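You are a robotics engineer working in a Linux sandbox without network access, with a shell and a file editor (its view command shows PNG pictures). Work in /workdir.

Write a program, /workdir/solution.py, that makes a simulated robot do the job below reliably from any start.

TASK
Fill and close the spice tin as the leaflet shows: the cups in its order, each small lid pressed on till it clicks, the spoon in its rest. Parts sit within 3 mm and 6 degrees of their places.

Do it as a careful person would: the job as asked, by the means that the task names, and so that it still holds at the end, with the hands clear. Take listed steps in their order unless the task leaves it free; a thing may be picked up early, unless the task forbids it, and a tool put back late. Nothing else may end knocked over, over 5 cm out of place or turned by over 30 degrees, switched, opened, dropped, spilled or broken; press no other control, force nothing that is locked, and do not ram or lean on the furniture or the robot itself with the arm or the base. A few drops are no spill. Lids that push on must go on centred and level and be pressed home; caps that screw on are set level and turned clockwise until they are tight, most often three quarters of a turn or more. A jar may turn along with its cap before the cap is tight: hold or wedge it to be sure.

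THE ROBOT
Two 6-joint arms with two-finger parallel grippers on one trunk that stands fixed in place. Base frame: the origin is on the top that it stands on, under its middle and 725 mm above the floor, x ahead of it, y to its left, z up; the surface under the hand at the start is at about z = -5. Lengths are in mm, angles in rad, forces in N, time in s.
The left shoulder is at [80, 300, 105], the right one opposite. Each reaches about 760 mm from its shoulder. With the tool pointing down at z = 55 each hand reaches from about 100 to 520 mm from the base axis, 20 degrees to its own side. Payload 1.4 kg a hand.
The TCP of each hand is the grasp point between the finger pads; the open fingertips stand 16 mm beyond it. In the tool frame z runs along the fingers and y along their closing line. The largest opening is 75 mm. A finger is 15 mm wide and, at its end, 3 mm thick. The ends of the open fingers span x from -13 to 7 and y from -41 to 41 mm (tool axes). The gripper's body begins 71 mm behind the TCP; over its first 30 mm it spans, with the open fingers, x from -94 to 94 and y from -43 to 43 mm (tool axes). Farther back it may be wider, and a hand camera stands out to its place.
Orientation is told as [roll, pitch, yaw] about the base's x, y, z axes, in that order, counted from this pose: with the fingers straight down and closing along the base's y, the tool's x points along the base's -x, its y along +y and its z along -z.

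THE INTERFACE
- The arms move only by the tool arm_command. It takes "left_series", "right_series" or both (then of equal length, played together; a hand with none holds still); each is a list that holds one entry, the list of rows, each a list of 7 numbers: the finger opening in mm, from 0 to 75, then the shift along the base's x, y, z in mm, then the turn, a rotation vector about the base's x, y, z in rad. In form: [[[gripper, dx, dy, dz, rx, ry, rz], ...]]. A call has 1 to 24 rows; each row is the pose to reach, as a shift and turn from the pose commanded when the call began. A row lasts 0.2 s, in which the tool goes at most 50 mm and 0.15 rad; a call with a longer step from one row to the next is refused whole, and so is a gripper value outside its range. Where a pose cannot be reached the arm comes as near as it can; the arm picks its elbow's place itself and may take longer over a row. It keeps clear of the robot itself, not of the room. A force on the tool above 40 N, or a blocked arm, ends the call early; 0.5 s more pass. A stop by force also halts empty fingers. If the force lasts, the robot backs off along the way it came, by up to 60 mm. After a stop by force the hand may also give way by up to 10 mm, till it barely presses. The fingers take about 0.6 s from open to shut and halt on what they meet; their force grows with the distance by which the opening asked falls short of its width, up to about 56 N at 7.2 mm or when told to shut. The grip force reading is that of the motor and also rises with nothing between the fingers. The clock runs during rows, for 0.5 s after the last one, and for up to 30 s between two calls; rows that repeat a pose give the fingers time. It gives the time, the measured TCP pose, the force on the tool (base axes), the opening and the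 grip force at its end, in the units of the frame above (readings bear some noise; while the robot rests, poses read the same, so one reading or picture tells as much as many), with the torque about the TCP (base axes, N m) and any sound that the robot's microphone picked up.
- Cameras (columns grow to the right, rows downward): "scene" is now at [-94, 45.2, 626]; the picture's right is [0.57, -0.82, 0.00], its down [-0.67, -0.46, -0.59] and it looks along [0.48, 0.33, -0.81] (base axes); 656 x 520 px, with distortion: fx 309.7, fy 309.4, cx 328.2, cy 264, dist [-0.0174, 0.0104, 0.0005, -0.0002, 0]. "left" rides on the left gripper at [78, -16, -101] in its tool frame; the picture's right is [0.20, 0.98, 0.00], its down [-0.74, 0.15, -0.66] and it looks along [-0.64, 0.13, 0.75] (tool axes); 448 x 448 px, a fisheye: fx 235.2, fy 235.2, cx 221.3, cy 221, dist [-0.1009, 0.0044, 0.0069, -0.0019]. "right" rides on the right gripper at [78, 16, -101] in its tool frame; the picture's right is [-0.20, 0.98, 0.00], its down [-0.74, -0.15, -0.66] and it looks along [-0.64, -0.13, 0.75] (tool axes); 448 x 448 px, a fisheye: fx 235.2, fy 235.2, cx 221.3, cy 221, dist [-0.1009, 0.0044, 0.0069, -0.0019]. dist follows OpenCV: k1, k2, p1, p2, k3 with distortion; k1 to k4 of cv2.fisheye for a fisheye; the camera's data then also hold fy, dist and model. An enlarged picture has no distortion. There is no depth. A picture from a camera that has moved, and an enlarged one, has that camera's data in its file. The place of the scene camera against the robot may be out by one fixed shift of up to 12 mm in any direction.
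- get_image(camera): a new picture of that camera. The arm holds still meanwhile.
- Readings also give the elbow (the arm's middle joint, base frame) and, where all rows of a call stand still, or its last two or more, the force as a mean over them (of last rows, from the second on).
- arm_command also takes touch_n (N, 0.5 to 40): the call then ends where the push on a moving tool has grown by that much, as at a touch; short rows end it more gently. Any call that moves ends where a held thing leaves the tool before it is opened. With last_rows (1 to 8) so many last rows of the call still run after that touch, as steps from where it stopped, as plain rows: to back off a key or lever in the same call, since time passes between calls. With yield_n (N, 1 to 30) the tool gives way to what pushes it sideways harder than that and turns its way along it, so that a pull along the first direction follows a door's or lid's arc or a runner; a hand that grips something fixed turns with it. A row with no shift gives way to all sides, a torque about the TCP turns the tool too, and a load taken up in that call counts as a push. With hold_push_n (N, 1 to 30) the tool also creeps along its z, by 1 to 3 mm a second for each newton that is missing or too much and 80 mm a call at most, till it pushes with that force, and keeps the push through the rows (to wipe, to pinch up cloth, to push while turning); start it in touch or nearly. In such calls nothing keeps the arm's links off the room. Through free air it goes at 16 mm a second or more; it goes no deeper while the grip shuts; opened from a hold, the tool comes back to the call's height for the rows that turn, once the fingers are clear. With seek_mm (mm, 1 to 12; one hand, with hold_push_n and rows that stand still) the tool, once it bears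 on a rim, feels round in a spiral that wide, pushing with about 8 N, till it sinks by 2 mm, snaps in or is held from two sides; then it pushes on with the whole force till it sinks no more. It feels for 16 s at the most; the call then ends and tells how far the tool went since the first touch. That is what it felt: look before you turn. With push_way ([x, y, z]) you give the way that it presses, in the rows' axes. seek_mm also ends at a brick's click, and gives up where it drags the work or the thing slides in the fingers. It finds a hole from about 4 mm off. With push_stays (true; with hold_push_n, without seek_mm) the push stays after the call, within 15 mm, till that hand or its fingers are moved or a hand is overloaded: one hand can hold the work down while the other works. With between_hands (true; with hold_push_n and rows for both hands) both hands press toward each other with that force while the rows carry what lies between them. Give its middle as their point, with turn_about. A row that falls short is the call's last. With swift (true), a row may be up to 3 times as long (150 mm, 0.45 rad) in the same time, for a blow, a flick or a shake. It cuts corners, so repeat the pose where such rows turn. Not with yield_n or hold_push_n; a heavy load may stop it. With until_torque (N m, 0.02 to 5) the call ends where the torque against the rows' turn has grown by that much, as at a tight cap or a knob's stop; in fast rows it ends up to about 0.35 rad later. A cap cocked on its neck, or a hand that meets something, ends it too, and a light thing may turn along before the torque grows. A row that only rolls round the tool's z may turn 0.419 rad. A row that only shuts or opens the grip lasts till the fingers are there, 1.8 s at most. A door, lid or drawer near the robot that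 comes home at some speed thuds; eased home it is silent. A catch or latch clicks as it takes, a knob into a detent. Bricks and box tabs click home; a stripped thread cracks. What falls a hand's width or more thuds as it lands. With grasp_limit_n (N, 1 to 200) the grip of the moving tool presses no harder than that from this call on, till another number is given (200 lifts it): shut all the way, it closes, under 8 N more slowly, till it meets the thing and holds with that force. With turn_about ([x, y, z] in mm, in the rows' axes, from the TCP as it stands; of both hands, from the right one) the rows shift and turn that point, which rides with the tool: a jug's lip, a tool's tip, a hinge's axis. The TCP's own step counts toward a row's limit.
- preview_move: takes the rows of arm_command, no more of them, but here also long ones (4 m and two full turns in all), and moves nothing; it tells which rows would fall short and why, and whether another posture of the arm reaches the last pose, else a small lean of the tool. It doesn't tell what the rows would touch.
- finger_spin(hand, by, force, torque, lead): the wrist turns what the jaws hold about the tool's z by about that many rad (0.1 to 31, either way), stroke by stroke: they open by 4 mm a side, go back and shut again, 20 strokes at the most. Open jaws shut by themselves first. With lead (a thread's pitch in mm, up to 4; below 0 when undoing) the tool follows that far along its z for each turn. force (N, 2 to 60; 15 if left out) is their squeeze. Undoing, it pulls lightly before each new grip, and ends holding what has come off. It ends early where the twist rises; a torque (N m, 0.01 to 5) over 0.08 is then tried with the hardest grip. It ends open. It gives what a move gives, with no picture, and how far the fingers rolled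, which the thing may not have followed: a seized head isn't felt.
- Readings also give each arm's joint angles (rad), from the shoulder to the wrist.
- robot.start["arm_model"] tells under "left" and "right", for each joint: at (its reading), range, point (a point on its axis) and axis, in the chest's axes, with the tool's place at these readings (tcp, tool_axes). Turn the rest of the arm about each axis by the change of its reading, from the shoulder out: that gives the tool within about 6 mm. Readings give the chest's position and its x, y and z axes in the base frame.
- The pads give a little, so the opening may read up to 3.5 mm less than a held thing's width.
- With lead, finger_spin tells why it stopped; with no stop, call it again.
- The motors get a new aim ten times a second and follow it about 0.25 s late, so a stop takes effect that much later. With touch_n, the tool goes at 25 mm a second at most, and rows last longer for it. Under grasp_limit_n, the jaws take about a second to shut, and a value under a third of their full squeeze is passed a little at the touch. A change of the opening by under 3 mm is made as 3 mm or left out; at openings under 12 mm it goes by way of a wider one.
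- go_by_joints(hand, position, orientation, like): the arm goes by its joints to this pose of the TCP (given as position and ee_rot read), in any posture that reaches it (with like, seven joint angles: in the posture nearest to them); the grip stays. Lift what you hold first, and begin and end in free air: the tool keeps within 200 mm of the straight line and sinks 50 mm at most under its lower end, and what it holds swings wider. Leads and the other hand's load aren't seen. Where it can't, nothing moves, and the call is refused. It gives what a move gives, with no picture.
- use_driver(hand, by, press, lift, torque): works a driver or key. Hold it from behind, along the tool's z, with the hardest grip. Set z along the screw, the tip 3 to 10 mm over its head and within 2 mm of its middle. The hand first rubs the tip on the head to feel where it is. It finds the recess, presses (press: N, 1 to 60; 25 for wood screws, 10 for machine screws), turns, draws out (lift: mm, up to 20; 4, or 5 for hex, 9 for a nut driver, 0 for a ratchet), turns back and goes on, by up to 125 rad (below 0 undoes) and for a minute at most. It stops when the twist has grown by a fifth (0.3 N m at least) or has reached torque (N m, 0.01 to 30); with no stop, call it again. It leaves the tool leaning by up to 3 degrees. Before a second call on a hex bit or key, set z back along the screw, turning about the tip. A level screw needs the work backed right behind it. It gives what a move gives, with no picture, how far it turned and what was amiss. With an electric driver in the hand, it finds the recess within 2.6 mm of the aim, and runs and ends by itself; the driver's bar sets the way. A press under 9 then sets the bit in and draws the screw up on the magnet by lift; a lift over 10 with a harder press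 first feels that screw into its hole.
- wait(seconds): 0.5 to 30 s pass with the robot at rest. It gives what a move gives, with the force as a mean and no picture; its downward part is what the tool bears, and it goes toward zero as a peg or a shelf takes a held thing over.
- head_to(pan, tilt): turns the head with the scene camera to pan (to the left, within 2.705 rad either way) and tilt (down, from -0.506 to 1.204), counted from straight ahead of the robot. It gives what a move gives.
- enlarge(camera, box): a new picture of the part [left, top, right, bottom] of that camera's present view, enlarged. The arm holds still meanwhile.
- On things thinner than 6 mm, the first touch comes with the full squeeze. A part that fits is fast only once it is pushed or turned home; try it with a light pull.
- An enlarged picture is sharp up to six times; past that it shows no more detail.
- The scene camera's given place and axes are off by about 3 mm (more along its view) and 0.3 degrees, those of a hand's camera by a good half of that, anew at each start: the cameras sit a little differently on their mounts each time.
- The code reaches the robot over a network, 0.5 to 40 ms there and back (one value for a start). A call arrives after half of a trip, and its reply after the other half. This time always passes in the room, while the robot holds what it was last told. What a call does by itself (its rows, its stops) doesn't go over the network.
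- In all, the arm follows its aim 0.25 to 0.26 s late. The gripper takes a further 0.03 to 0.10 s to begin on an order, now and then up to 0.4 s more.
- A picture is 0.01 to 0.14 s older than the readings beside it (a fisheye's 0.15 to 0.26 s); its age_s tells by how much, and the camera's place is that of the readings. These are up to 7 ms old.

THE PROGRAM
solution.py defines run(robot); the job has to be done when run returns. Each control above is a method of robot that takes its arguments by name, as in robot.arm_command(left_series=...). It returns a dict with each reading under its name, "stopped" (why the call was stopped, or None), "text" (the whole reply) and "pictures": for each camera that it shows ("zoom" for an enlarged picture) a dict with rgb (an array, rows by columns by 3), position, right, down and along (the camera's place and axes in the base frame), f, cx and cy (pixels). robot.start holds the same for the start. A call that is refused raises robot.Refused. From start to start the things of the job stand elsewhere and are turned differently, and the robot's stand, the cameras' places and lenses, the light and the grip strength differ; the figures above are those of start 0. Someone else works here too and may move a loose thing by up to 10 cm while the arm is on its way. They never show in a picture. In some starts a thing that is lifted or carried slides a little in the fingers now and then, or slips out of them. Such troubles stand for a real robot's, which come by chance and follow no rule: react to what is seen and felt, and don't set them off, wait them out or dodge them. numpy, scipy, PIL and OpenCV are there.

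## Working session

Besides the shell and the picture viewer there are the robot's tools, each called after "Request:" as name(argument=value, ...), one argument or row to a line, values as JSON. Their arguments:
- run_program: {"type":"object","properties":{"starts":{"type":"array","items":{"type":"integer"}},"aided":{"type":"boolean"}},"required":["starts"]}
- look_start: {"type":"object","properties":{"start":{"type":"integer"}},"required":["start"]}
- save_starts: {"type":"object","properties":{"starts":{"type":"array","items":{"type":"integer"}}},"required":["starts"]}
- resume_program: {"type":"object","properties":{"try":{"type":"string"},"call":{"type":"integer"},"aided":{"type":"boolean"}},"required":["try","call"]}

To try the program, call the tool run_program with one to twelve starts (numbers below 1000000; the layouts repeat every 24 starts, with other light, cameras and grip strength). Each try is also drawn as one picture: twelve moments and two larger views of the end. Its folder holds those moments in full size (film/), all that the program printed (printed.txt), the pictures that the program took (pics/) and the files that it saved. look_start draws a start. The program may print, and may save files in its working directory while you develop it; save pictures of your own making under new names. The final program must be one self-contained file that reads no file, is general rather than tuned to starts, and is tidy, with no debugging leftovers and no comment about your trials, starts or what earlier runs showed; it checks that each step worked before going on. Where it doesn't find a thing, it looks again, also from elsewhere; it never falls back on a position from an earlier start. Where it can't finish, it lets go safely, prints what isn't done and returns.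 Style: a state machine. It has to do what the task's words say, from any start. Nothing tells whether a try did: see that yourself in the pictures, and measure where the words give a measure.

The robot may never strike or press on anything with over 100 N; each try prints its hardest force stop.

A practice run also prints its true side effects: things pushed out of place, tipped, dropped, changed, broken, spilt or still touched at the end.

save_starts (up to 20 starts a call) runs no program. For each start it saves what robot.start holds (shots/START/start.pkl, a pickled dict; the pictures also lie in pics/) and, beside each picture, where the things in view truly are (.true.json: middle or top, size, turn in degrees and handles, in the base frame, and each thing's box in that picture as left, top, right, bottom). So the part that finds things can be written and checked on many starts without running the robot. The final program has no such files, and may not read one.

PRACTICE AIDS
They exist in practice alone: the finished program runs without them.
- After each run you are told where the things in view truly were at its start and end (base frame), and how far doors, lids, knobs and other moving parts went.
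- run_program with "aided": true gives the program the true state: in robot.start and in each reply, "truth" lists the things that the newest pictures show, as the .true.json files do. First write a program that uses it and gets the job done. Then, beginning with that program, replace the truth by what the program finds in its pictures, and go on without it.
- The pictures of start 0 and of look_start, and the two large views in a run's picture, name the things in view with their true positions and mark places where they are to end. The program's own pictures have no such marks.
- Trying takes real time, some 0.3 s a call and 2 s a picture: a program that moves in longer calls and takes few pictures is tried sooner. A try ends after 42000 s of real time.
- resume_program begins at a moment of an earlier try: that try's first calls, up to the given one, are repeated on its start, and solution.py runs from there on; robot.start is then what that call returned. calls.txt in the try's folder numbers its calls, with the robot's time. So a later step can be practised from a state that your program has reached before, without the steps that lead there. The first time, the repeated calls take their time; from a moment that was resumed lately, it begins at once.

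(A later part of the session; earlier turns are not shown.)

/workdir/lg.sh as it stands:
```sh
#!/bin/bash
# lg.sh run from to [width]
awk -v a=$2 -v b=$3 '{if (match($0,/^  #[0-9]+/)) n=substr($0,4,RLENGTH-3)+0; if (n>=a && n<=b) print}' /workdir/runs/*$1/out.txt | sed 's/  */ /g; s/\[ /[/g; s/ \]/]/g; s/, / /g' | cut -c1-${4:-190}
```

Request:
run_program(
  starts=[76,77,78,79,80,81,83,96,97,98,99,100],
  aided=true,
)

```text
start 76: the program ran to its end; ended at 706 s after 551 calls; force stops 0; side effects: none; picture: runs/024_start76/film.png
truly, at the start (base frame, mm): round spice tin middle [303.0, 321.0, 40.0], turned -100.0 degrees; salt cup middle [270.0, 654.0, 25.0], turned -100.0 degrees; turmeric cup middle [255.0, 571.0, 25.0], turned -100.0 degrees; chilli cup middle [285.0, 736.0, 25.0], turned -100.0 degrees; mustard cup middle [239.0, 488.0, 25.0], turned -100.0 degrees; fennel cup middle [355.0, 638.0, 25.0], turned -100.0 degrees; cumin cup middle [324.0, 473.0, 25.0], turned -100.0 degrees; rock salt cup middle [339.0, 555.0, 25.0], turned -100.0 degrees; big tin lid middle [354.0, 7.0, 24.0], turned -100.0 degrees; spice spoon middle [387.0, 717.0, 13.0], turned -10.0 degrees; small cup lid middle [181.0, 191.0, 18.0], turned -100.0 degrees; small cup lid middle [249.0, 178.0, 18.0], turned -100.0 degrees; small cup lid middle [165.0, 109.0, 18.0], turned -100.0 degrees; small cup lid middle [234.0, 96.0, 18.0], turned -100.0 degrees; small cup lid middle [150.0, 26.0, 18.0], turned -100.0 degrees; small cup lid middle [219.0, 13.0, 18.0], turned -100.0 degrees
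truly, at the end (base frame, mm): round spice tin middle [303.0, 321.0, 40.0], turned -100.0 degrees; salt cup middle [303.0, 322.0, 29.0], turned -166.0 degrees; turmeric cup middle [349.0, 283.0, 29.0], turned 145.0 degrees; chilli cup middle [361.0, 342.0, 29.0], turned -166.0 degrees; mustard cup middle [313.0, 380.0, 29.0], turned -46.0 degrees; fennel cup middle [258.0, 360.0, 29.0], turned 170.0 degrees; cumin cup middle [248.0, 301.0, 29.0], turned -126.0 degrees; rock salt cup middle [292.0, 263.0, 29.0], turned -86.0 degrees; big tin lid middle [304.0, 321.0, 82.0], turned -100.0 degrees; spice spoon middle [253.0, 331.0, 81.0], turned -100.0 degrees; small cup lid middle [303.0, 322.0, 51.0], turned -20.0 degrees; small cup lid middle [361.0, 342.0, 51.0], turned -31.0 degrees; orange t-shirt middle [250.0, -257.0, 30.0], its own corners (two of the hem, then the upper outer ends) [[172.0, -247.0, 0.0], [244.0, -252.0, 0.0], [280.0, -363.0, 0.0], [211.0, -171.0, 0.0]], the middle of its top edge [328.0, -295.0, 3.0], 21% lying open; green work board middle [338.0, 315.0, 3.0], turned -100.0 degrees; napkin middle [249.0, 949.0, -1.0], its own corners [[144.0, 1109.0, -1.0], [91.0, 854.0, -1.0], [347.0, 797.0, -1.0], [401.0, 1051.0, 0.0]], 100% lying open
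undone [] ['CHECK>CHO@530'] cpu 144

start 77: the program ran to its end; ended at 719 s after 551 calls; force stops 0; side effects: none; picture: runs/024_start77/film.png
truly, at the start (base frame, mm): round spice tin middle [280.0, 341.0, 39.0], turned -93.0 degrees; salt cup middle [202.0, 666.0, 24.0], turned -93.0 degrees; turmeric cup middle [198.0, 582.0, 24.0], turned -93.0 degrees; chilli cup middle [206.0, 750.0, 24.0], turned -93.0 degrees; mustard cup middle [194.0, 498.0, 24.0], turned -93.0 degrees; fennel cup middle [288.0, 662.0, 24.0], turned -93.0 degrees; cumin cup middle [280.0, 494.0, 24.0], turned -93.0 degrees; rock salt cup middle [284.0, 578.0, 24.0], turned -93.0 degrees; big tin lid middle [373.0, 36.0, 24.0], turned -93.0 degrees; spice spoon middle [309.0, 745.0, 13.0], turned -3.0 degrees; small cup lid middle [176.0, 196.0, 18.0], turned -93.0 degrees; small cup lid middle [246.0, 192.0, 18.0], turned -93.0 degrees; small cup lid middle [172.0, 112.0, 18.0], turned -93.0 degrees; small cup lid middle [242.0, 108.0, 18.0], turned -93.0 degrees; small cup lid middle [168.0, 28.0, 18.0], turned -93.0 degrees; small cup lid middle [238.0, 25.0, 18.0], turned -93.0 degrees
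truly, at the end (base frame, mm): round spice tin middle [280.0, 341.0, 39.0], turned -93.0 degrees; turmeric cup middle [330.0, 307.0, 28.0], turned 154.0 degrees; mustard cup middle [282.0, 401.0, 28.0], turned -35.0 degrees; fennel cup middle [230.0, 373.0, 28.0], turned 179.0 degrees; cumin cup middle [227.0, 313.0, 28.0], turned -120.0 degrees; rock salt cup middle [278.0, 281.0, 28.0], turned -121.0 degrees; big tin lid middle [281.0, 342.0, 82.0], turned -92.0 degrees; spice spoon middle [228.0, 345.0, 81.0], turned -93.0 degrees; small cup lid middle [281.0, 341.0, 51.0], turned -16.0 degrees; small cup lid middle [334.0, 368.0, 51.0], turned -28.0 degrees; orange t-shirt middle [326.0, -255.0, 30.0], its own corners (two of the hem, then the upper outer ends) [[247.0, -257.0, 0.0], [319.0, -251.0, 0.0], [372.0, -355.0, -1.0], [274.0, -176.0, -1.0]], the middle of its top edge [409.0, -280.0, 3.0], 21% lying open; green work board middle [315.0, 339.0, 3.0], turned -93.0 degrees; napkin middle [136.0, 937.0, -1.0], its own corners [[7.0, 1078.0, -1.0], [-6.0, 818.0, -1.0], [257.0, 801.0, -1.0], [270.0, 1061.0, 0.0]], 100% lying open
undone [] ['CHECK>CHO@298', 'APPROACH>CHO@300', 'APPROACH>SEE@361', 'CHECK>CHO@446'] cpu 132

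start 78: the program ran to its end; ended at 632 s after 473 calls; force stops 0; side effects: none; picture: runs/024_start78/film.png
truly, at the start (base frame, mm): round spice tin middle [281.0, 346.0, 36.0], turned -96.0 degrees; salt cup middle [221.0, 675.0, 21.0], turned -96.0 degrees; turmeric cup middle [212.0, 591.0, 21.0], turned -96.0 degrees; chilli cup middle [230.0, 759.0, 21.0], turned -96.0 degrees; mustard cup middle [204.0, 508.0, 21.0], turned -96.0 degrees; fennel cup middle [307.0, 666.0, 21.0], turned -96.0 degrees; cumin cup middle [289.0, 499.0, 21.0], turned -96.0 degrees; rock salt cup middle [298.0, 583.0, 21.0], turned -96.0 degrees; big tin lid middle [356.0, 37.0, 20.0], turned -96.0 degrees; spice spoon middle [332.0, 748.0, 9.0], turned -6.0 degrees; small cup lid middle [169.0, 207.0, 14.0], turned -96.0 degrees; small cup lid middle [238.0, 200.0, 14.0], turned -96.0 degrees; small cup lid middle [160.0, 123.0, 14.0], turned -96.0 degrees; small cup lid middle [230.0, 116.0, 14.0], turned -96.0 degrees; small cup lid middle [151.0, 40.0, 14.0], turned -96.0 degrees; small cup lid middle [221.0, 33.0, 14.0], turned -96.0 degrees
truly, at the end (base frame, mm): round spice tin middle [281.0, 346.0, 36.0], turned -96.0 degrees; mustard cup middle [287.0, 406.0, 25.0], turned -47.0 degrees; fennel cup middle [232.0, 381.0, 25.0], turned 174.0 degrees; cumin cup middle [227.0, 322.0, 25.0], turned -96.0 degrees; rock salt cup middle [275.0, 286.0, 25.0], turned -88.0 degrees; big tin lid middle [281.0, 346.0, 78.0], turned -96.0 degrees; spice spoon middle [229.0, 352.0, 77.0], turned -96.0 degrees; small cup lid middle [281.0, 347.0, 48.0], turned -17.0 degrees; small cup lid middle [335.0, 371.0, 48.0], turned -17.0 degrees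; orange t-shirt middle [292.0, -238.0, 27.0], its own corners (two of the hem, then the upper outer ends) [[213.0, -235.0, -4.0], [285.0, -233.0, -4.0], [332.0, -340.0, -4.0], [244.0, -156.0, -4.0]], the middle of its top edge [373.0, -268.0, 0.0], 21% lying open; green work board middle [315.0, 342.0, -1.0], turned -96.0 degrees; napkin middle [167.0, 962.0, -5.0], its own corners [[46.0, 1110.0, -5.0], [19.0, 851.0, -5.0], [280.0, 821.0, -5.0], [307.0, 1079.0, -3.0]], 100% lying open
undone [] ['APPROACH>SEE@445'] cpu 131

start 79: the program ran to its end; ended at 660 s after 522 calls; force stops 0; side effects: none; picture: runs/024_start79/film.png
truly, at the start (base frame, mm): round spice tin middle [325.0, 351.0, 37.0], turned -102.0 degrees; salt cup middle [302.0, 684.0, 22.0], turned -102.0 degrees; turmeric cup middle [284.0, 602.0, 22.0], turned -102.0 degrees; chilli cup middle [320.0, 766.0, 22.0], turned -102.0 degrees; mustard cup middle [267.0, 520.0, 22.0], turned -102.0 degrees; fennel cup middle [386.0, 666.0, 22.0], turned -102.0 degrees; cumin cup middle [351.0, 502.0, 22.0], turned -102.0 degrees; rock salt cup middle [368.0, 584.0, 22.0], turned -102.0 degrees; big tin lid middle [367.0, 35.0, 22.0], turned -102.0 degrees; spice spoon middle [420.0, 745.0, 11.0], turned -12.0 degrees; small cup lid middle [199.0, 225.0, 16.0], turned -102.0 degrees; small cup lid middle [267.0, 210.0, 16.0], turned -102.0 degrees; small cup lid middle [181.0, 143.0, 16.0], turned -102.0 degrees; small cup lid middle [250.0, 128.0, 16.0], turned -102.0 degrees; small cup lid middle [164.0, 60.0, 16.0], turned -102.0 degrees; small cup lid middle [232.0, 46.0, 16.0], turned -102.0 degrees
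truly, at the end (base frame, mm): round spice tin middle [325.0, 351.0, 37.0], turned -102.0 degrees; salt cup middle [326.0, 351.0, 26.0], turned -159.0 degrees; turmeric cup middle [370.0, 310.0, 26.0], turned 144.0 degrees; chilli cup middle [382.0, 370.0, 26.0], turned -164.0 degrees; mustard cup middle [339.0, 409.0, 26.0], turned -54.0 degrees; fennel cup middle [281.0, 390.0, 26.0], turned 166.0 degrees; cumin cup middle [269.0, 333.0, 26.0], turned -143.0 degrees; rock salt cup middle [313.0, 292.0, 26.0], turned -175.0 degrees; big tin lid middle [326.0, 352.0, 80.0], turned -102.0 degrees; spice spoon middle [276.0, 362.0, 79.0], turned -102.0 degrees; small cup lid middle [326.0, 351.0, 49.0], turned -79.0 degrees; small cup lid middle [382.0, 370.0, 49.0], turned -40.0 degrees; small cup lid middle [313.0, 292.0, 49.0], turned -50.0 degrees; orange t-shirt middle [255.0, -243.0, 28.0], its own corners (two of the hem, then the upper outer ends) [[177.0, -231.0, -3.0], [249.0, -238.0, -3.0], [282.0, -350.0, -3.0], [217.0, -157.0, -3.0]], the middle of its top edge [332.0, -283.0, 1.0], 21% lying open; green work board middle [360.0, 343.0, 1.0], turned -102.0 degrees; napkin middle [277.0, 963.0, -3.0], its own corners [[175.0, 1125.0, -3.0], [117.0, 871.0, -3.0], [373.0, 809.0, -3.0], [431.0, 1062.0, -2.0]], 100% lying open
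undone [] [] cpu 131

start 80: the program ran to its end; ended at 674 s after 516 calls; force stops 0; side effects: none; picture: runs/024_start80/film.png
truly, at the start (base frame, mm): round spice tin middle [286.0, 302.0, 36.0], turned -102.0 degrees; salt cup middle [261.0, 636.0, 21.0], turned -102.0 degrees; turmeric cup middle [244.0, 554.0, 21.0], turned -102.0 degrees; chilli cup middle [279.0, 718.0, 21.0], turned -102.0 degrees; mustard cup middle [227.0, 471.0, 21.0], turned -102.0 degrees; fennel cup middle [345.0, 618.0, 21.0], turned -102.0 degrees; cumin cup middle [311.0, 454.0, 21.0], turned -102.0 degrees; rock salt cup middle [328.0, 536.0, 21.0], turned -102.0 degrees; big tin lid middle [329.0, -13.0, 20.0], turned -102.0 degrees; small cup lid middle [160.0, 176.0, 14.0], turned -102.0 degrees; small cup lid middle [229.0, 161.0, 14.0], turned -102.0 degrees; small cup lid middle [143.0, 93.0, 14.0], turned -102.0 degrees; small cup lid middle [211.0, 79.0, 14.0], turned -102.0 degrees; small cup lid middle [125.0, 11.0, 14.0], turned -102.0 degrees; small cup lid middle [194.0, -3.0, 14.0], turned -102.0 degrees; small cup lid middle [108.0, -71.0, 14.0], turned -102.0 degrees
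truly, at the end (base frame, mm): round spice tin middle [286.0, 302.0, 36.0], turned -102.0 degrees; salt cup middle [287.0, 302.0, 25.0], turned -174.0 degrees; turmeric cup middle [330.0, 262.0, 25.0], turned 151.0 degrees; chilli cup middle [343.0, 322.0, 25.0], turned -164.0 degrees; mustard cup middle [298.0, 362.0, 25.0], turned -44.0 degrees; fennel cup middle [242.0, 342.0, 25.0], turned 172.0 degrees; cumin cup middle [229.0, 284.0, 25.0], turned -134.0 degrees; rock salt cup middle [274.0, 244.0, 25.0], turned -123.0 degrees; big tin lid middle [286.0, 303.0, 78.0], turned -101.0 degrees; spice spoon middle [234.0, 314.0, 77.0], turned -102.0 degrees; small cup lid middle [298.0, 362.0, 47.0], turned -98.0 degrees; small cup lid middle [287.0, 302.0, 47.0], turned -28.0 degrees; orange t-shirt middle [221.0, -264.0, 26.0], its own corners (two of the hem, then the upper outer ends) [[143.0, -251.0, -4.0], [215.0, -259.0, -4.0], [247.0, -371.0, -4.0], [184.0, -177.0, -4.0]], the middle of its top edge [297.0, -305.0, 0.0], 21% lying open; green work board middle [320.0, 295.0, -1.0], turned -102.0 degrees; napkin middle [259.0, 942.0, -5.0], its own corners [[159.0, 1105.0, -5.0], [97.0, 852.0, -5.0], [352.0, 786.0, -5.0], [413.0, 1039.0, -4.0]], 100% lying open
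undone [] ['PUT_BACK>REC@480'] cpu 131

start 81: the program ran to its end; ended at 598 s after 469 calls; force stops 0; side effects: none; picture: runs/024_start81/film.png
truly, at the start (base frame, mm): round spice tin middle [262.0, 275.0, 31.0], turned -98.0 degrees; salt cup middle [217.0, 606.0, 16.0], turned -98.0 degrees; turmeric cup middle [204.0, 522.0, 16.0], turned -98.0 degrees; chilli cup middle [229.0, 689.0, 16.0], turned -98.0 degrees; mustard cup middle [192.0, 439.0, 16.0], turned -98.0 degrees; fennel cup middle [302.0, 593.0, 16.0], turned -98.0 degrees; cumin cup middle [278.0, 427.0, 16.0], turned -98.0 degrees; rock salt cup middle [290.0, 510.0, 16.0], turned -98.0 degrees; big tin lid middle [325.0, -38.0, 16.0], turned -98.0 degrees; spice spoon middle [331.0, 674.0, 5.0], turned -8.0 degrees; small cup lid middle [145.0, 140.0, 10.0], turned -98.0 degrees; small cup lid middle [214.0, 130.0, 10.0], turned -98.0 degrees; small cup lid middle [133.0, 57.0, 10.0], turned -98.0 degrees; small cup lid middle [202.0, 47.0, 10.0], turned -98.0 degrees; small cup lid middle [121.0, -26.0, 10.0], turned -98.0 degrees; small cup lid middle [190.0, -36.0, 10.0], turned -98.0 degrees
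truly, at the end (base frame, mm): round spice tin middle [263.0, 275.0, 31.0], turned -98.0 degrees; salt cup middle [263.0, 275.0, 20.0], turned -171.0 degrees; turmeric cup middle [310.0, 238.0, 20.0], turned 144.0 degrees; chilli cup middle [318.0, 297.0, 20.0], turned -166.0 degrees; mustard cup middle [271.0, 334.0, 20.0], turned -22.0 degrees; fennel cup middle [216.0, 311.0, 20.0], turned 164.0 degrees; cumin cup middle [208.0, 252.0, 20.0], turned -116.0 degrees; rock salt cup middle [254.0, 216.0, 20.0], turned -82.0 degrees; big tin lid middle [263.0, 275.0, 74.0], turned -97.0 degrees; spice spoon middle [212.0, 282.0, 73.0], turned -97.0 degrees; orange t-shirt middle [244.0, -326.0, 22.0], its own corners (two of the hem, then the upper outer ends) [[165.0, -320.0, -8.0], [238.0, -321.0, -8.0], [280.0, -430.0, -9.0], [200.0, -243.0, -9.0]], the middle of its top edge [324.0, -360.0, -5.0], 21% lying open; napkin middle [174.0, 878.0, -9.0], its own corners [[60.0, 1032.0, -9.0], [21.0, 774.0, -9.0], [281.0, 732.0, -9.0], [319.0, 989.0, -8.0]], 100% lying open; green work board middle [297.0, 269.0, -5.0], turned -98.0 degrees
undone [] [] cpu 115

start 83: the program ran to its end; ended at 661 s after 515 calls; force stops 0; side effects: none; picture: runs/024_start83/film.png
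truly, at the start (base frame, mm): round spice tin middle [278.0, 291.0, 34.0], turned -97.0 degrees; salt cup middle [222.0, 620.0, 19.0], turned -97.0 degrees; turmeric cup middle [212.0, 537.0, 19.0], turned -97.0 degrees; chilli cup middle [231.0, 704.0, 19.0], turned -97.0 degrees; mustard cup middle [203.0, 453.0, 19.0], turned -97.0 degrees; fennel cup middle [307.0, 611.0, 19.0], turned -97.0 degrees; cumin cup middle [288.0, 444.0, 19.0], turned -97.0 degrees; rock salt cup middle [298.0, 527.0, 19.0], turned -97.0 degrees; big tin lid middle [350.0, -19.0, 18.0], turned -97.0 degrees; spice spoon middle [334.0, 692.0, 7.0], turned -7.0 degrees; small cup lid middle [164.0, 153.0, 12.0], turned -97.0 degrees; small cup lid middle [234.0, 145.0, 12.0], turned -97.0 degrees; small cup lid middle [155.0, 69.0, 12.0], turned -97.0 degrees; small cup lid middle [224.0, 61.0, 12.0], turned -97.0 degrees; small cup lid middle [145.0, -14.0, 12.0], turned -97.0 degrees; small cup lid middle [215.0, -22.0, 12.0], turned -97.0 degrees
truly, at the end (base frame, mm): round spice tin middle [278.0, 291.0, 34.0], turned -97.0 degrees; salt cup middle [277.0, 291.0, 23.0], turned -173.0 degrees; turmeric cup middle [327.0, 256.0, 23.0], turned 157.0 degrees; chilli cup middle [332.0, 315.0, 23.0], turned -158.0 degrees; mustard cup middle [285.0, 351.0, 23.0], turned -5.0 degrees; fennel cup middle [229.0, 326.0, 23.0], turned 172.0 degrees; cumin cup middle [223.0, 267.0, 23.0], turned -117.0 degrees; rock salt cup middle [270.0, 231.0, 23.0], turned -88.0 degrees; big tin lid middle [278.0, 291.0, 76.0], turned -96.0 degrees; spice spoon middle [225.0, 296.0, 75.0], turned -96.0 degrees; small cup lid middle [277.0, 291.0, 45.0], turned -12.0 degrees; orange t-shirt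 middle [264.0, -315.0, 24.0], its own corners (two of the hem, then the upper outer ends) [[185.0, -311.0, -6.0], [257.0, -311.0, -6.0], [301.0, -419.0, -6.0], [219.0, -233.0, -6.0]], the middle of its top edge [344.0, -348.0, -3.0], 21% lying open; napkin middle [178.0, 888.0, -7.0], its own corners [[62.0, 1040.0, -7.0], [26.0, 782.0, -7.0], [287.0, 743.0, -7.0], [322.0, 1001.0, -6.0]], 100% lying open; green work board middle [312.0, 287.0, -3.0], turned -97.0 degrees
undone [] ['APPROACH>SEE@67'] cpu 139

start 96: the program ran to its end; ended at 718 s after 577 calls; force stops 0; side effects: none; picture: runs/024_start96/film.png
truly, at the start (base frame, mm): round spice tin middle [268.0, 364.0, 33.0], turned -91.0 degrees; salt cup middle [182.0, 687.0, 18.0], turned -91.0 degrees; turmeric cup middle [180.0, 603.0, 18.0], turned -91.0 degrees; chilli cup middle [184.0, 771.0, 18.0], turned -91.0 degrees; mustard cup middle [178.0, 519.0, 18.0], turned -91.0 degrees; fennel cup middle [268.0, 685.0, 18.0], turned -91.0 degrees; cumin cup middle [264.0, 517.0, 18.0], turned -91.0 degrees; rock salt cup middle [266.0, 601.0, 18.0], turned -91.0 degrees; big tin lid middle [368.0, 62.0, 18.0], turned -91.0 degrees; spice spoon middle [287.0, 769.0, 7.0], turned -1.0 degrees; small cup lid middle [167.0, 216.0, 12.0], turned -91.0 degrees; small cup lid middle [237.0, 215.0, 12.0], turned -91.0 degrees; small cup lid middle [165.0, 132.0, 12.0], turned -91.0 degrees; small cup lid middle [235.0, 131.0, 12.0], turned -91.0 degrees; small cup lid middle [164.0, 48.0, 12.0], turned -91.0 degrees; small cup lid middle [234.0, 47.0, 12.0], turned -91.0 degrees
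truly, at the end (base frame, mm): round spice tin middle [276.0, 361.0, 33.0], turned -89.0 degrees; mustard cup middle [275.0, 421.0, 22.0], turned -35.0 degrees; fennel cup middle [223.0, 388.0, 22.0], turned 168.0 degrees; cumin cup middle [225.0, 329.0, 22.0], turned -103.0 degrees; rock salt cup middle [279.0, 302.0, 22.0], turned -77.0 degrees; big tin lid middle [277.0, 361.0, 76.0], turned -88.0 degrees; spice spoon middle [224.0, 360.0, 75.0], turned -88.0 degrees; small cup lid middle [277.0, 360.0, 45.0], turned 12.0 degrees; small cup lid middle [327.0, 394.0, 45.0], turned -12.0 degrees; orange t-shirt middle [330.0, -236.0, 24.0], its own corners (two of the hem, then the upper outer ends) [[251.0, -240.0, -7.0], [323.0, -232.0, -7.0], [379.0, -335.0, -7.0], [276.0, -159.0, -7.0]], the middle of its top edge [414.0, -259.0, -3.0], 21% lying open; green work board middle [303.0, 363.0, -3.0], turned -91.0 degrees; napkin middle [106.0, 950.0, -7.0], its own corners [[-26.0, 1087.0, -7.0], [-32.0, 827.0, -7.0], [231.0, 818.0, -7.0], [236.0, 1078.0, -6.0]], 100% lying open
undone [] [] cpu 142

start 97: the program ran to its end; ended at 689 s after 544 calls; force stops 0; side effects: none; picture: runs/024_start97/film.png
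truly, at the start (base frame, mm): round spice tin middle [316.0, 338.0, 34.0], turned -102.0 degrees; salt cup middle [294.0, 672.0, 19.0], turned -102.0 degrees; turmeric cup middle [276.0, 590.0, 19.0], turned -102.0 degrees; chilli cup middle [311.0, 754.0, 19.0], turned -102.0 degrees; mustard cup middle [258.0, 508.0, 19.0], turned -102.0 degrees; fennel cup middle [378.0, 654.0, 19.0], turned -102.0 degrees; cumin cup middle [342.0, 489.0, 19.0], turned -102.0 degrees; rock salt cup middle [360.0, 571.0, 19.0], turned -102.0 degrees; big tin lid middle [357.0, 22.0, 19.0], turned -102.0 degrees; spice spoon middle [412.0, 732.0, 8.0], turned -12.0 degrees; small cup lid middle [189.0, 212.0, 13.0], turned -102.0 degrees; small cup lid middle [258.0, 198.0, 13.0], turned -102.0 degrees; small cup lid middle [172.0, 130.0, 13.0], turned -102.0 degrees; small cup lid middle [240.0, 115.0, 13.0], turned -102.0 degrees; small cup lid middle [154.0, 48.0, 13.0], turned -102.0 degrees; small cup lid middle [222.0, 33.0, 13.0], turned -102.0 degrees
truly, at the end (base frame, mm): round spice tin middle [316.0, 338.0, 34.0], turned -102.0 degrees; salt cup middle [317.0, 338.0, 23.0], turned -160.0 degrees; turmeric cup middle [360.0, 298.0, 23.0], turned 151.0 degrees; chilli cup middle [373.0, 357.0, 23.0], turned -165.0 degrees; mustard cup middle [329.0, 396.0, 23.0], turned -54.0 degrees; fennel cup middle [272.0, 378.0, 23.0], turned 170.0 degrees; rock salt cup middle [303.0, 280.0, 23.0], turned 5.0 degrees; big tin lid middle [316.0, 339.0, 77.0], turned -102.0 degrees; spice spoon middle [266.0, 350.0, 76.0], turned -103.0 degrees; small cup lid middle [329.0, 396.0, 46.0], turned -114.0 degrees; small cup lid middle [317.0, 338.0, 46.0], turned -19.0 degrees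; small cup lid middle [373.0, 357.0, 46.0], turned -40.0 degrees; orange t-shirt middle [245.0, -257.0, 25.0], its own corners (two of the hem, then the upper outer ends) [[167.0, -244.0, -5.0], [239.0, -252.0, -5.0], [271.0, -364.0, -6.0], [209.0, -170.0, -6.0]], the middle of its top edge [321.0, -298.0, -2.0], 21% lying open; green work board middle [350.0, 331.0, -2.0], turned -102.0 degrees; napkin middle [285.0, 949.0, -6.0], its own corners [[185.0, 1112.0, -6.0], [123.0, 859.0, -6.0], [378.0, 793.0, -6.0], [440.0, 1045.0, -5.0]], 100% lying open
undone [] [] cpu 137

start 98: the program ran to its end; ended at 660 s after 495 calls; force stops 0; side effects: none; picture: runs/024_start98/film.png
truly, at the start (base frame, mm): round spice tin middle [314.0, 297.0, 34.0], turned -103.0 degrees; salt cup middle [294.0, 631.0, 19.0], turned -103.0 degrees; turmeric cup middle [275.0, 549.0, 19.0], turned -103.0 degrees; chilli cup middle [312.0, 713.0, 19.0], turned -103.0 degrees; mustard cup middle [257.0, 467.0, 19.0], turned -103.0 degrees; fennel cup middle [378.0, 612.0, 19.0], turned -103.0 degrees; cumin cup middle [341.0, 448.0, 19.0], turned -103.0 degrees; rock salt cup middle [359.0, 530.0, 19.0], turned -103.0 degrees; big tin lid middle [352.0, -19.0, 19.0], turned -103.0 degrees; spice spoon middle [413.0, 690.0, 8.0], turned -13.0 degrees; small cup lid middle [186.0, 172.0, 13.0], turned -103.0 degrees; small cup lid middle [254.0, 157.0, 13.0], turned -103.0 degrees; small cup lid middle [167.0, 90.0, 13.0], turned -103.0 degrees; small cup lid middle [236.0, 75.0, 13.0], turned -103.0 degrees; small cup lid middle [149.0, 8.0, 13.0], turned -103.0 degrees; small cup lid middle [217.0, -7.0, 13.0], turned -103.0 degrees
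truly, at the end (base frame, mm): round spice tin middle [314.0, 297.0, 34.0], turned -103.0 degrees; salt cup middle [314.0, 297.0, 23.0], turned -175.0 degrees; turmeric cup middle [358.0, 255.0, 23.0], turned 154.0 degrees; chilli cup middle [371.0, 315.0, 23.0], turned -160.0 degrees; mustard cup middle [327.0, 355.0, 23.0], turned -55.0 degrees; fennel cup middle [269.0, 338.0, 23.0], turned 170.0 degrees; cumin cup middle [257.0, 279.0, 23.0], turned -131.0 degrees; rock salt cup middle [301.0, 239.0, 23.0], turned -100.0 degrees; big tin lid middle [315.0, 298.0, 77.0], turned -102.0 degrees; spice spoon middle [264.0, 310.0, 76.0], turned -102.0 degrees; small cup lid middle [327.0, 355.0, 46.0], turned -100.0 degrees; small cup lid middle [314.0, 297.0, 46.0], turned -25.0 degrees; small cup lid middle [371.0, 315.0, 46.0], turned -41.0 degrees; orange t-shirt middle [243.0, -277.0, 25.0], its own corners (two of the hem, then the upper outer ends) [[165.0, -263.0, -5.0], [238.0, -272.0, -5.0], [268.0, -384.0, -6.0], [208.0, -190.0, -6.0]], the middle of its top edge [320.0, -319.0, -2.0], 21% lying open; green work board middle [348.0, 289.0, -2.0], turned -103.0 degrees; napkin middle [294.0, 928.0, -6.0], its own corners [[196.0, 1092.0, -6.0], [132.0, 840.0, -6.0], [386.0, 772.0, -6.0], [450.0, 1024.0, -5.0]], 100% lying open
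undone [] [] cpu 133

start 99: the program ran to its end; ended at 659 s after 503 calls; force stops 0; side effects: none; picture: runs/024_start99/film.png
truly, at the start (base frame, mm): round spice tin middle [297.0, 372.0, 34.0], turned -98.0 degrees; salt cup middle [250.0, 702.0, 19.0], turned -98.0 degrees; turmeric cup middle [238.0, 619.0, 19.0], turned -98.0 degrees; chilli cup middle [262.0, 786.0, 19.0], turned -98.0 degrees; mustard cup middle [226.0, 536.0, 19.0], turned -98.0 degrees; fennel cup middle [335.0, 690.0, 19.0], turned -98.0 degrees; cumin cup middle [312.0, 524.0, 19.0], turned -98.0 degrees; rock salt cup middle [323.0, 607.0, 19.0], turned -98.0 degrees; big tin lid middle [361.0, 60.0, 18.0], turned -98.0 degrees; spice spoon middle [364.0, 771.0, 7.0], turned -8.0 degrees; small cup lid middle [180.0, 237.0, 12.0], turned -98.0 degrees; small cup lid middle [250.0, 227.0, 12.0], turned -98.0 degrees; small cup lid middle [169.0, 153.0, 12.0], turned -98.0 degrees; small cup lid middle [238.0, 144.0, 12.0], turned -98.0 degrees; small cup lid middle [157.0, 70.0, 12.0], turned -98.0 degrees; small cup lid middle [226.0, 60.0, 12.0], turned -98.0 degrees
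truly, at the end (base frame, mm): round spice tin middle [297.0, 372.0, 34.0], turned -98.0 degrees; turmeric cup middle [345.0, 334.0, 23.0], turned 149.0 degrees; mustard cup middle [305.0, 432.0, 23.0], turned 10.0 degrees; fennel cup middle [250.0, 408.0, 23.0], turned 164.0 degrees; cumin cup middle [242.0, 348.0, 23.0], turned -106.0 degrees; rock salt cup middle [289.0, 313.0, 23.0], turned -21.0 degrees; big tin lid middle [298.0, 372.0, 76.0], turned -98.0 degrees; spice spoon middle [246.0, 379.0, 75.0], turned -98.0 degrees; small cup lid middle [298.0, 372.0, 45.0], turned -12.0 degrees; small cup lid middle [353.0, 394.0, 45.0], turned -36.0 degrees; orange t-shirt middle [272.0, -235.0, 24.0], its own corners (two of the hem, then the upper outer ends) [[193.0, -228.0, -6.0], [265.0, -230.0, -6.0], [306.0, -339.0, -6.0], [229.0, -151.0, -6.0]], the middle of its top edge [351.0, -269.0, -2.0], 21% lying open; green work board middle [332.0, 367.0, -3.0], turned -98.0 degrees; napkin middle [219.0, 971.0, -7.0], its own corners [[107.0, 1125.0, -7.0], [65.0, 869.0, -7.0], [324.0, 822.0, -7.0], [366.0, 1079.0, -6.0]], 100% lying open
undone [] ['APPROACH>SEE@60'] cpu 139

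start 100: the program ran to its end; ended at 657 s after 494 calls; force stops 0; side effects: none; picture: runs/024_start100/film.png
truly, at the start (base frame, mm): round spice tin middle [303.0, 321.0, 40.0], turned -100.0 degrees; salt cup middle [270.0, 654.0, 25.0], turned -100.0 degrees; turmeric cup middle [255.0, 571.0, 25.0], turned -100.0 degrees; chilli cup middle [285.0, 736.0, 25.0], turned -100.0 degrees; mustard cup middle [239.0, 488.0, 25.0], turned -100.0 degrees; fennel cup middle [355.0, 638.0, 25.0], turned -100.0 degrees; cumin cup middle [324.0, 473.0, 25.0], turned -100.0 degrees; rock salt cup middle [339.0, 555.0, 25.0], turned -100.0 degrees; big tin lid middle [354.0, 7.0, 24.0], turned -100.0 degrees; spice spoon middle [387.0, 717.0, 13.0], turned -10.0 degrees; small cup lid middle [181.0, 191.0, 18.0], turned -100.0 degrees; small cup lid middle [249.0, 178.0, 18.0], turned -100.0 degrees; small cup lid middle [165.0, 109.0, 18.0], turned -100.0 degrees; small cup lid middle [234.0, 96.0, 18.0], turned -100.0 degrees; small cup lid middle [150.0, 26.0, 18.0], turned -100.0 degrees; small cup lid middle [219.0, 13.0, 18.0], turned -100.0 degrees
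truly, at the end (base frame, mm): round spice tin middle [303.0, 321.0, 40.0], turned -100.0 degrees; salt cup middle [304.0, 321.0, 29.0], turned -166.0 degrees; turmeric cup middle [349.0, 282.0, 29.0], turned 150.0 degrees; chilli cup middle [360.0, 341.0, 29.0], turned -161.0 degrees; mustard cup middle [314.0, 380.0, 29.0], turned -46.0 degrees; fennel cup middle [258.0, 360.0, 29.0], turned 170.0 degrees; cumin cup middle [247.0, 300.0, 29.0], turned -121.0 degrees; rock salt cup middle [292.0, 262.0, 29.0], turned -88.0 degrees; big tin lid middle [305.0, 321.0, 82.0], turned -100.0 degrees; spice spoon middle [254.0, 330.0, 81.0], turned -100.0 degrees; small cup lid middle [304.0, 321.0, 51.0], turned -21.0 degrees; small cup lid middle [360.0, 341.0, 51.0], turned -36.0 degrees; orange t-shirt middle [250.0, -257.0, 31.0], its own corners (two of the hem, then the upper outer ends) [[172.0, -247.0, 0.0], [244.0, -252.0, 0.0], [280.0, -363.0, 0.0], [211.0, -171.0, 0.0]], the middle of its top edge [328.0, -295.0, 4.0], 21% lying open; green work board middle [338.0, 315.0, 3.0], turned -100.0 degrees; napkin middle [249.0, 949.0, -1.0], its own corners [[144.0, 1109.0, -1.0], [91.0, 854.0, -1.0], [347.0, 797.0, -1.0], [401.0, 1051.0, 0.0]], 100% lying open
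undone [] [] cpu 130
```

```bash
cd /workdir; export OMP_NUM_THREADS=1; python3 dev/ev.py 024 | cut -c1-330; cd dev; cat t28.py; python3 t28.py 024 | cut -c1-300; cd ..; ./lg.sh 024_start80 468 492 200
```

```text
== 024_start100 The tin is filled and closed.
 snap [14, 12, 14, 8, 15, 13, 18] maxF {'PRESS': '19@414'} miss 0
 check 0.5/0.8/0 0.3/0.4/0 0.5/0.5/0 0.5/0.6/0 0.2/0.8/0 0.3/0.3/0 0.7/0.6/0 0.2/0.2/0 0.2/0.1/0 0.1/0.0/0 0.9/-0.4/1 0.4/-0.0/0 0.1/0.0/0 0.4/-0.1/0 1.4/-0.1/0 0.7/0.2/1
 slide:gap 4:2.9 4:4.5 7:4.3 13:3.2 10:4.7 0:1.9
 true 1.0 0.6 0.8 0.4 0.6 0.6 1.1 big 2.0 0 spoon (0.2+0j) 0.0
== 024_start76 The tin is filled and closed.
 snap [15, 10, 18, 12, 15, 14, 11] maxF {'PRESS': '18@312'} miss 0
 check 0.2/0.9/0 0.5/0.3/0 0.3/0.8/0 0.4/0.5/0 2.8/-2.5/4 *0.5/0.6/0 0.8/0.4/0 0.4/0.6/0 0.2/0.1/0 1.3/-0.3/0 0.4/0.1/0 0.1/0.1/0 0.4/-0.1/0 0.4/0.2/0 0.3/0.0/0 0.1/-0.3/0 2.7/1.7/5 *3.0/0.4/5 *2.7/-0.9/6 0.9/0.3/1
 slide:gap 4:5.4 4:4.9 7:3.5 13:3.1 10:4.0 0:3.0 0:3.4
   @521 FAULT ('ALIGN', 'spoon', 'drop', 25, 0)
   @530 CHECK, spoon: it is not on its seat
 true 1.0 0.4 1.7 0.6 1.2 1.5 1.1 big 1.0 0 spoon 1j 0.0
== 024_start77 The tin is filled and closed.
 snap [14, 10, 12, 17, 12, 13, 14] maxF {'SET_D': '13@502', 'PRESS': '17@352'} miss 1
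 check 0.8/0.8/0 0.2/0.5/0 0.5/0.4/0 0.4/0.7/0 0.4/0.4/0 0.4/0.3/0 0.7/0.6/0 0.4/0.0/0 0.5/-0.5/0 2.3/0.9/1 *3.3/0.1/0 *4.7/0.7/1 0.5/-0.2/0 0.1/0.1/0 0.4/-0.1/0 0.2/0.2/0 6.6/2.4/11 *5.7/0.9/1 *7.2/0.9/13 0.4/-0.2/0 1.3/0.1/0 0.4/0.2/0
 slide:gap 4:4.1 4:5.2 7:4.4 10:3.6 10:4.0 0:2.7
   @289 FAULT ('ALIGN', 'lid of the chilli cup', 'drop', 30, 0)
   @298 CHECK, lid of the chilli cup: it is not on its seat
   @437 FAULT ('ALIGN', 'lid of the fennel cup', 'drop', 30, 0)
   @446 CHECK, lid of the fennel cup: it is not on its seat
 true 1.0 1.1 0.6 1.4 1.1 0.9 0.8 big 1.4 1 spoon (-1.1+1.1j) -1.0
== 024_start78 The tin is filled and closed.
 snap [12, 12, 11, 14, 13, 10, 12] maxF {'SET_D': '15@438', 'PRESS': '14@315'} miss 2
 check 0.6/0.7/0 0.6/0.2/0 0.8/1.1/0 0.4/0.5/0 0.4/0.6/0 0.4/0.3/0 0.2/0.7/0 0.3/-0.0/0 0.3/-0.2/0 0.4/0.1/0 0.2/0.1/1 0.5/-0.2/0 0.6/0.2/0 0.4/-0.3/0 0.6/0.0/0 0.7/0.3/1
 slide:gap 4:5.3 4:4.6 4:3.2 13:2.8 10:4.2 0:3.3
   @360 slid CARRY lid of the cumin cup [-0.8 -0.   0.5 -0.2 -1.8  0. ]
 true 1.0 0.4 1.0 0.6 0.4 0.9 0.5 big 0.0 0 spoon (-0.3+0.5j) 0.0
== 024_start79 The tin is filled and closed.
 snap [17, 15, 9, 17, 14, 12, 13] maxF {'SET_D': '14@465', 'PRESS': '17@261'} miss 0
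 check 0.6/0.6/0 1.2/0.5/0 0.4/0.9/0 0.4/0.7/0 0.1/0.4/0 0.4/0.4/0 0.8/0.5/0 0.3/0.1/0 0.3/-0.1/0 0.4/-0.1/0 0.4/-0.1/0 0.4/-0.1/0 0.3/0.1/0 0.4/-0.1/0 0.7/0.0/0 0.7/0.2/0
 slide:gap 7:5.5 4:4.8 7:4.2 7:3.6 10:3.5 0:3.0
 true 1.0 1.7 0.5 0.9 0.6 1.2 1.3 big 1.4 0 spoon (1-0.6j) 0.0
== 024_start80 The tin is filled and closed.
 snap [15, 17, 14, 12, 17, 18, 13] maxF {'PRESS': '18@397'} miss 0
 check 0.5/0.8/0 0.2/0.4/0 0.5/1.0/0 0.6/0.7/0 0.7/0.7/0 0.2/0.3/0 1.0/0.6/0 0.3/0.1/0 0.4/-0.1/0 0.3/0.1/0 1.3/-0.2/0 0.4/-0.0/0 0.2/0.0/0 0.4/-0.1/0 0.6/-0.3/1 0.6/0.1/0
 slide:gap 4:4.9 4:4.8 4:3.1 10:3.3 7:4.0 0:2.6
   @210 slid CARRY fennel cup [-0.4  0.  -3.2  0.   0.8  0. ]
   @449 slid CARRY big lid [-1.2  0.  -4.6  0.1 -0.1 -0.3]
   @480 PUT_BACK, spoon: a move ended early: stopped in row 17 (left hand): the held thing left the tool; the commande
 true 1.0 1.4 1.5 0.6 0.8 0.5 0.6 big 1.0 1 spoon (-1.1+0.9j) -1.0
== 024_start81 The tin is filled and closed.
 snap [15, 12, 18, 20, 11, 16, 14] maxF {'SET_D': '15@438', 'PRESS': '20@323'} miss 0
 check 0.4/0.7/0 0.5/0.3/0 0.3/0.9/0 0.4/0.5/0 0.7/-0.9/0 0.8/0.2/0 0.7/0.5/0 0.4/0.0/0 0.6/-0.1/0 0.2/0.1/0 0.1/0.0/0 0.4/0.1/0 0.4/0.1/0 0.1/-0.1/1 0.7/-0.2/0 0.4/0.3/1
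 slide:gap 4:4.7 4:4.3 7:3.5 7:3.7 13:2.5 0:1.6
   @311 slid ALIGN lid of the turmeric cup [ 0.1  0.1 -0.3 -0.5  1.4  0. ]
 true 0.0 0.5 0.8 0.3 0.8 0.8 1.0 big 0.0 1 spoon (0.5+0.7j) 0.0
== 024_start83 The tin is filled and closed.
 snap [11, 15, 13, 14, 11, 12, 17] maxF {'SET_D': '12@479', 'PRESS': '17@442'} miss 2
 check 0.9/1.1/0 0.9/0.2/0 0.5/1.1/1 1.0/0.9/0 1.7/-1.6/2 1.0/0.2/0 0.6/0.8/0 1.1/0.0/1 0.2/-0.1/0 0.8/0.0/0 0.1/0.0/0 0.6/0.1/0 1.1/0.0/0 0.4/-0.2/1 0.6/-0.2/1 0.7/0.7/1
 slide:gap 4:5.2 4:3.9 4:3.7 7:3.5 10:2.7 0:2.4
 true 1.0 0.5 1.4 1.5 0.8 0.6 1.5 big 0.0 1 spoon (-1.2-0.6j) 0.0
== 024_start96 The tin is filled and closed.
 snap [16, 13, 12, 12, 12, 19, 12] maxF {'PRESS': '19@447'} miss 11
 check 1.1/1.0/0 0.1/0.4/0 0.5/1.1/0 1.5/0.2/1 0.7/-1.9/1 2.0/0.1/0 1.0/-0.3/1 1.4/0.0/0 1.0/0.1/0 0.3/0.5/0 0.3/0.6/1 0.4/0.3/0 0.6/-0.4/0 0.6/-0.4/0 0.7/-0.1/0 1.2/0.5/1
 slide:gap 4:4.0 4:4.1 7:5.1 13:4.5 7:4.0 0:1.4
   @366 slid CARRY lid of the turmeric cup [-0.7 -0.2  1.4 -0.6 -1.2  0.3]
 true 1.4 0.0 2.1 1.9 2.2 1.2 2.2 big 1.0 1 spoon (-1+0.9j) 0.0
== 024_start97 The tin is filled and closed.
 snap [15, 11, 14, 17, 14, 18, 10] maxF {'SET_D': '16@490', 'PRESS': '18@420'} miss 0
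 check 0.4/0.6/0 0.4/0.5/0 0.7/0.8/0 1.0/0.6/0 0.3/0.6/0 0.4/0.3/0 0.1/0.4/0 0.4/-0.1/0 0.4/-0.3/0 0.3/0.0/0 0.4/-0.1/0 0.5/-0.3/0 1.3/0.1/0 0.4/0.1/0 0.4/0.1/0 0.4/0.2/1
 slide:gap 4:4.6 4:5.2 7:4.2 7:2.9 13:5.0 0:3.0
 true 1.0 0.9 0.5 0.6 0.9 0.5 0.6 big 1.0 0 spoon (0.8+0.4j) -1.0
== 024_start98 The tin is filled and closed.
 snap [14, 12, 14, 14, 17, 17, 19] maxF {'SET_D': '13@443', 'PRESS': '19@411'} miss 2
 check 0.4/0.8/0 0.2/0.3/0 1.1/0.7/0 0.6/0.8/0 1.1/-1.9/1 0.5/0.1/0 0.5/0.6/0 0.8/-0.1/0 1.1/-0.3/0 0.8/-0.3/0 1.0/-0.2/0 0.3/-0.1/0 0.1/0.3/0 0.3/-0.2/0 0.6/-0.1/0 0.9/0.3/1
 slide:gap 4:3.0 7:3.0 7:4.5 4:3.3 10:3.9 0:1.8
   @251 slid CARRY lid of the mustard cup [-0.5 -0.2  0.   0.3 -1.5 -0.1]
   @350 slid CARRY lid of the rock salt cup [-0.3  0.  -0.4  0.1 -1.8  0. ]
   @432 slid CARRY big lid [ 0.  -1.1  1.4  0.3  0.9  0.3]
 true 0.0 0.7 0.6 1.1 0.7 0.6 1.1 big 1.4 1 spoon (-0.4+1.1j) 0.0
== 024_start99 The tin is filled and closed.
 snap [10, 15, 11, 16, 13, 12, 12] maxF {'SET_D': '14@452', 'PRESS': '16@332'} miss 1
 check 0.5/0.6/0 0.3/0.4/0 0.6/0.6/0 0.4/0.6/0 0.7/0.7/0 0.7/0.6/0 0.4/0.6/0 0.3/0.0/0 0.4/0.0/0 0.1/0.1/0 0.4/-0.1/0 0.5/-0.2/0 0.8/-0.1/0 0.4/-0.2/0 0.4/-0.1/0 0.6/0.2/0
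 slide:gap 4:4.1 4:4.7 7:3.4 13:2.7 10:3.9 0:2.3
 true 1.0 0.7 0.6 1.3 0.5 1.6 1.0 big 1.0 0 spoon (-0.5-0.3j) 0.0
import sys,re,glob,numpy as np
# jumps of things that are not held
for r in sys.argv[1:]:
    n=0;T={}
    for l in open(glob.glob(f'/workdir/runs/{r}/texts.txt')[0]):
        m=re.match(r'#(\d+) ',l)
        if m: n=int(m.group(1))
        if l.startswith('[{'):
            for t in eval(l):
                k=t['name'].split()[0]
                if k=='round' and (k not in T or np.abs(np.subtract(T[k]['centre'],t['centre'])).max()>1.5): print(r,n,t['centre'],t['yaw']); T[k]=t
 #468 L B:91 seat[-0.6 0. -0.3 -0.2 -0.3 0.6]
CHOOSE cpu118
APPROACH spoon cpu118
 #469 t614 18r g60 [86.1 385.6 -84.4 -2.4 -9.2 19.] p [369.8 689.9 59.4] F [2.1 3.4 0.5] o 60.4 
 #470 L S:98 hand[-13.1 1.4 -33. -4.3 -0.3 -9.5]
 plan lean 25 tip [-32.5 0. 3.9] open 60 yaw -1 skew 10
GRASP spoon cpu128
 #471 t616 5r g60 [1.5 0.4 -31.5 0.1 -0.4 -0.4] p [370.6 688.8 27.3] F [0.4 2.9 0.2] o 60.4 
 #472 L S:97 hand[-1.2 2.5 -3.5 -4.3 -0.1 -9.]
 #473 t617 3r g60 [0.3 1.3 -3.1 -0. -0.1 0.] p [371.3 690.4 25.8] F [-1.5 -1.9 0.4] o 60.4 
 #474 L S:95 hand[-1.8 1. -1.7 -4.4 0.1 -9.]
 #475 t618 3r g60 [-1.1 -0.2 -1.7 -0.1 0.1 0.] p [370.2 690.3 23.2] F [1.1 1.1 0.8] o 60.4 
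 #476 L S:94 hand[0.1 1.8 0.4 -4.3 0.1 -9.1]
 #477 t623 4r g0 [0. 0. 0. 0. 0. 0.] p [370.4 690.7 22.5] F [2.3 2.7 1.4] o 11.1 
 #478 t625 5r g0 [0.1 -0.2 12. 0. -0. 0.] p [371.2 691.1 34.3] F [-1.8 -1.1 -0.4] o 11.1 
 #479 L S:71 seat[179.3 412.2 -57.3 -0.4 0.1 99.] hand[-0.3 -0.3 0.3 0.1 -0.1 0.1]
PUT_BACK spoon cpu128
 #480 t629 20r g0 [-121.2 -166.9 -0.7 -2.4 0.5 -50.] p [249.1 523.6 47.3] F [-1.2 -2.2 -0.1] o 0.0 ['stopped in row 17 (left hand): the held thing left the tool; the commanded pose is now the']
PUT_BACK spoon: a move ended early: stopped in row 17 (left hand): the held thing left the tool; the commanded pose is now the measured one
RECOVER spoon cpu128
 #481 t630 2r g19 [0. 0. 0. 0. 0. 0.] p [249.2 523.6 47.5] F [0.4 -1.3 0.0] o 19.0 
 #482 t632 9r g19 [0.5 -0.5 48. 0. 0. 0.] p [250.0 522.5 95.3] F [-0.8 -0.4 -0.3] o 19.0 
SEEK spoon cpu128
 #483 L B:94 
 #483 search 0.7s S[275. 491. 0.2 -52.7]
 #484 S B:94 S:84 hand[-32.4 -1.5 -62.2 -0.8 0.2 -1.1]
CHOOSE cpu129
APPROACH spoon cpu129
 #485 t639 22r g60 [5.2 -3.1 35.9 -3.9 31.5 135.1] p [255.1 519.4 131.7] F [2.8 1.9 1.4] o 59.7 
 #486 t642 13r g60 [-0.9 0.4 -70.7 8.2 2.9 40.6] p [254.5 520.1 60.1] F [-0.3 1.1 0.9] o 59.7 
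 #487 L S:93 hand[-4.4 -0.3 -36.4 -0.3 0.5 0.2]
 plan lean 5 tip [31.4 0. 2.4] open 60 yaw 127 skew 0
GRASP spoon cpu129
 #488 t643 5r g60 [0.5 -0.3 -32.7 -0.2 -0.6 0.1] p [252.7 519.2 28.3] F [0.6 -0.1 1.0] o 59.7 
 #489 L S:92 hand[-0.8 -2.2 -5. -0.4 0.9 -0.]
 #490 t645 3r g60 [1.9 1.1 -4.6 -0.5 -0.8 -0.] p [254.6 520.7 23.8] F [0.6 0.1 0.8] o 59.7 
 #491 L S:90 hand[-0.4 0.5 -0.6 -0.3 0.1 -0.]
 #492 t649 4r g0 [0. 0. 0. 0. 0. 0.] p [255.3 520.9 23.3] F [0.7 1.2 -0.8] o 11.2 Traceback (most recent call last):
  File "/workdir/dev/t28.py", line 5, in <module>
    for l in open(glob.glob(f'/workdir/runs/{r}/texts.txt')[0]):
                  ~~~~~~~~~~~~~~~~~~~~~~~~~~~~~~~~~~~~~~~~~^^^
IndexError: list index out of range
```

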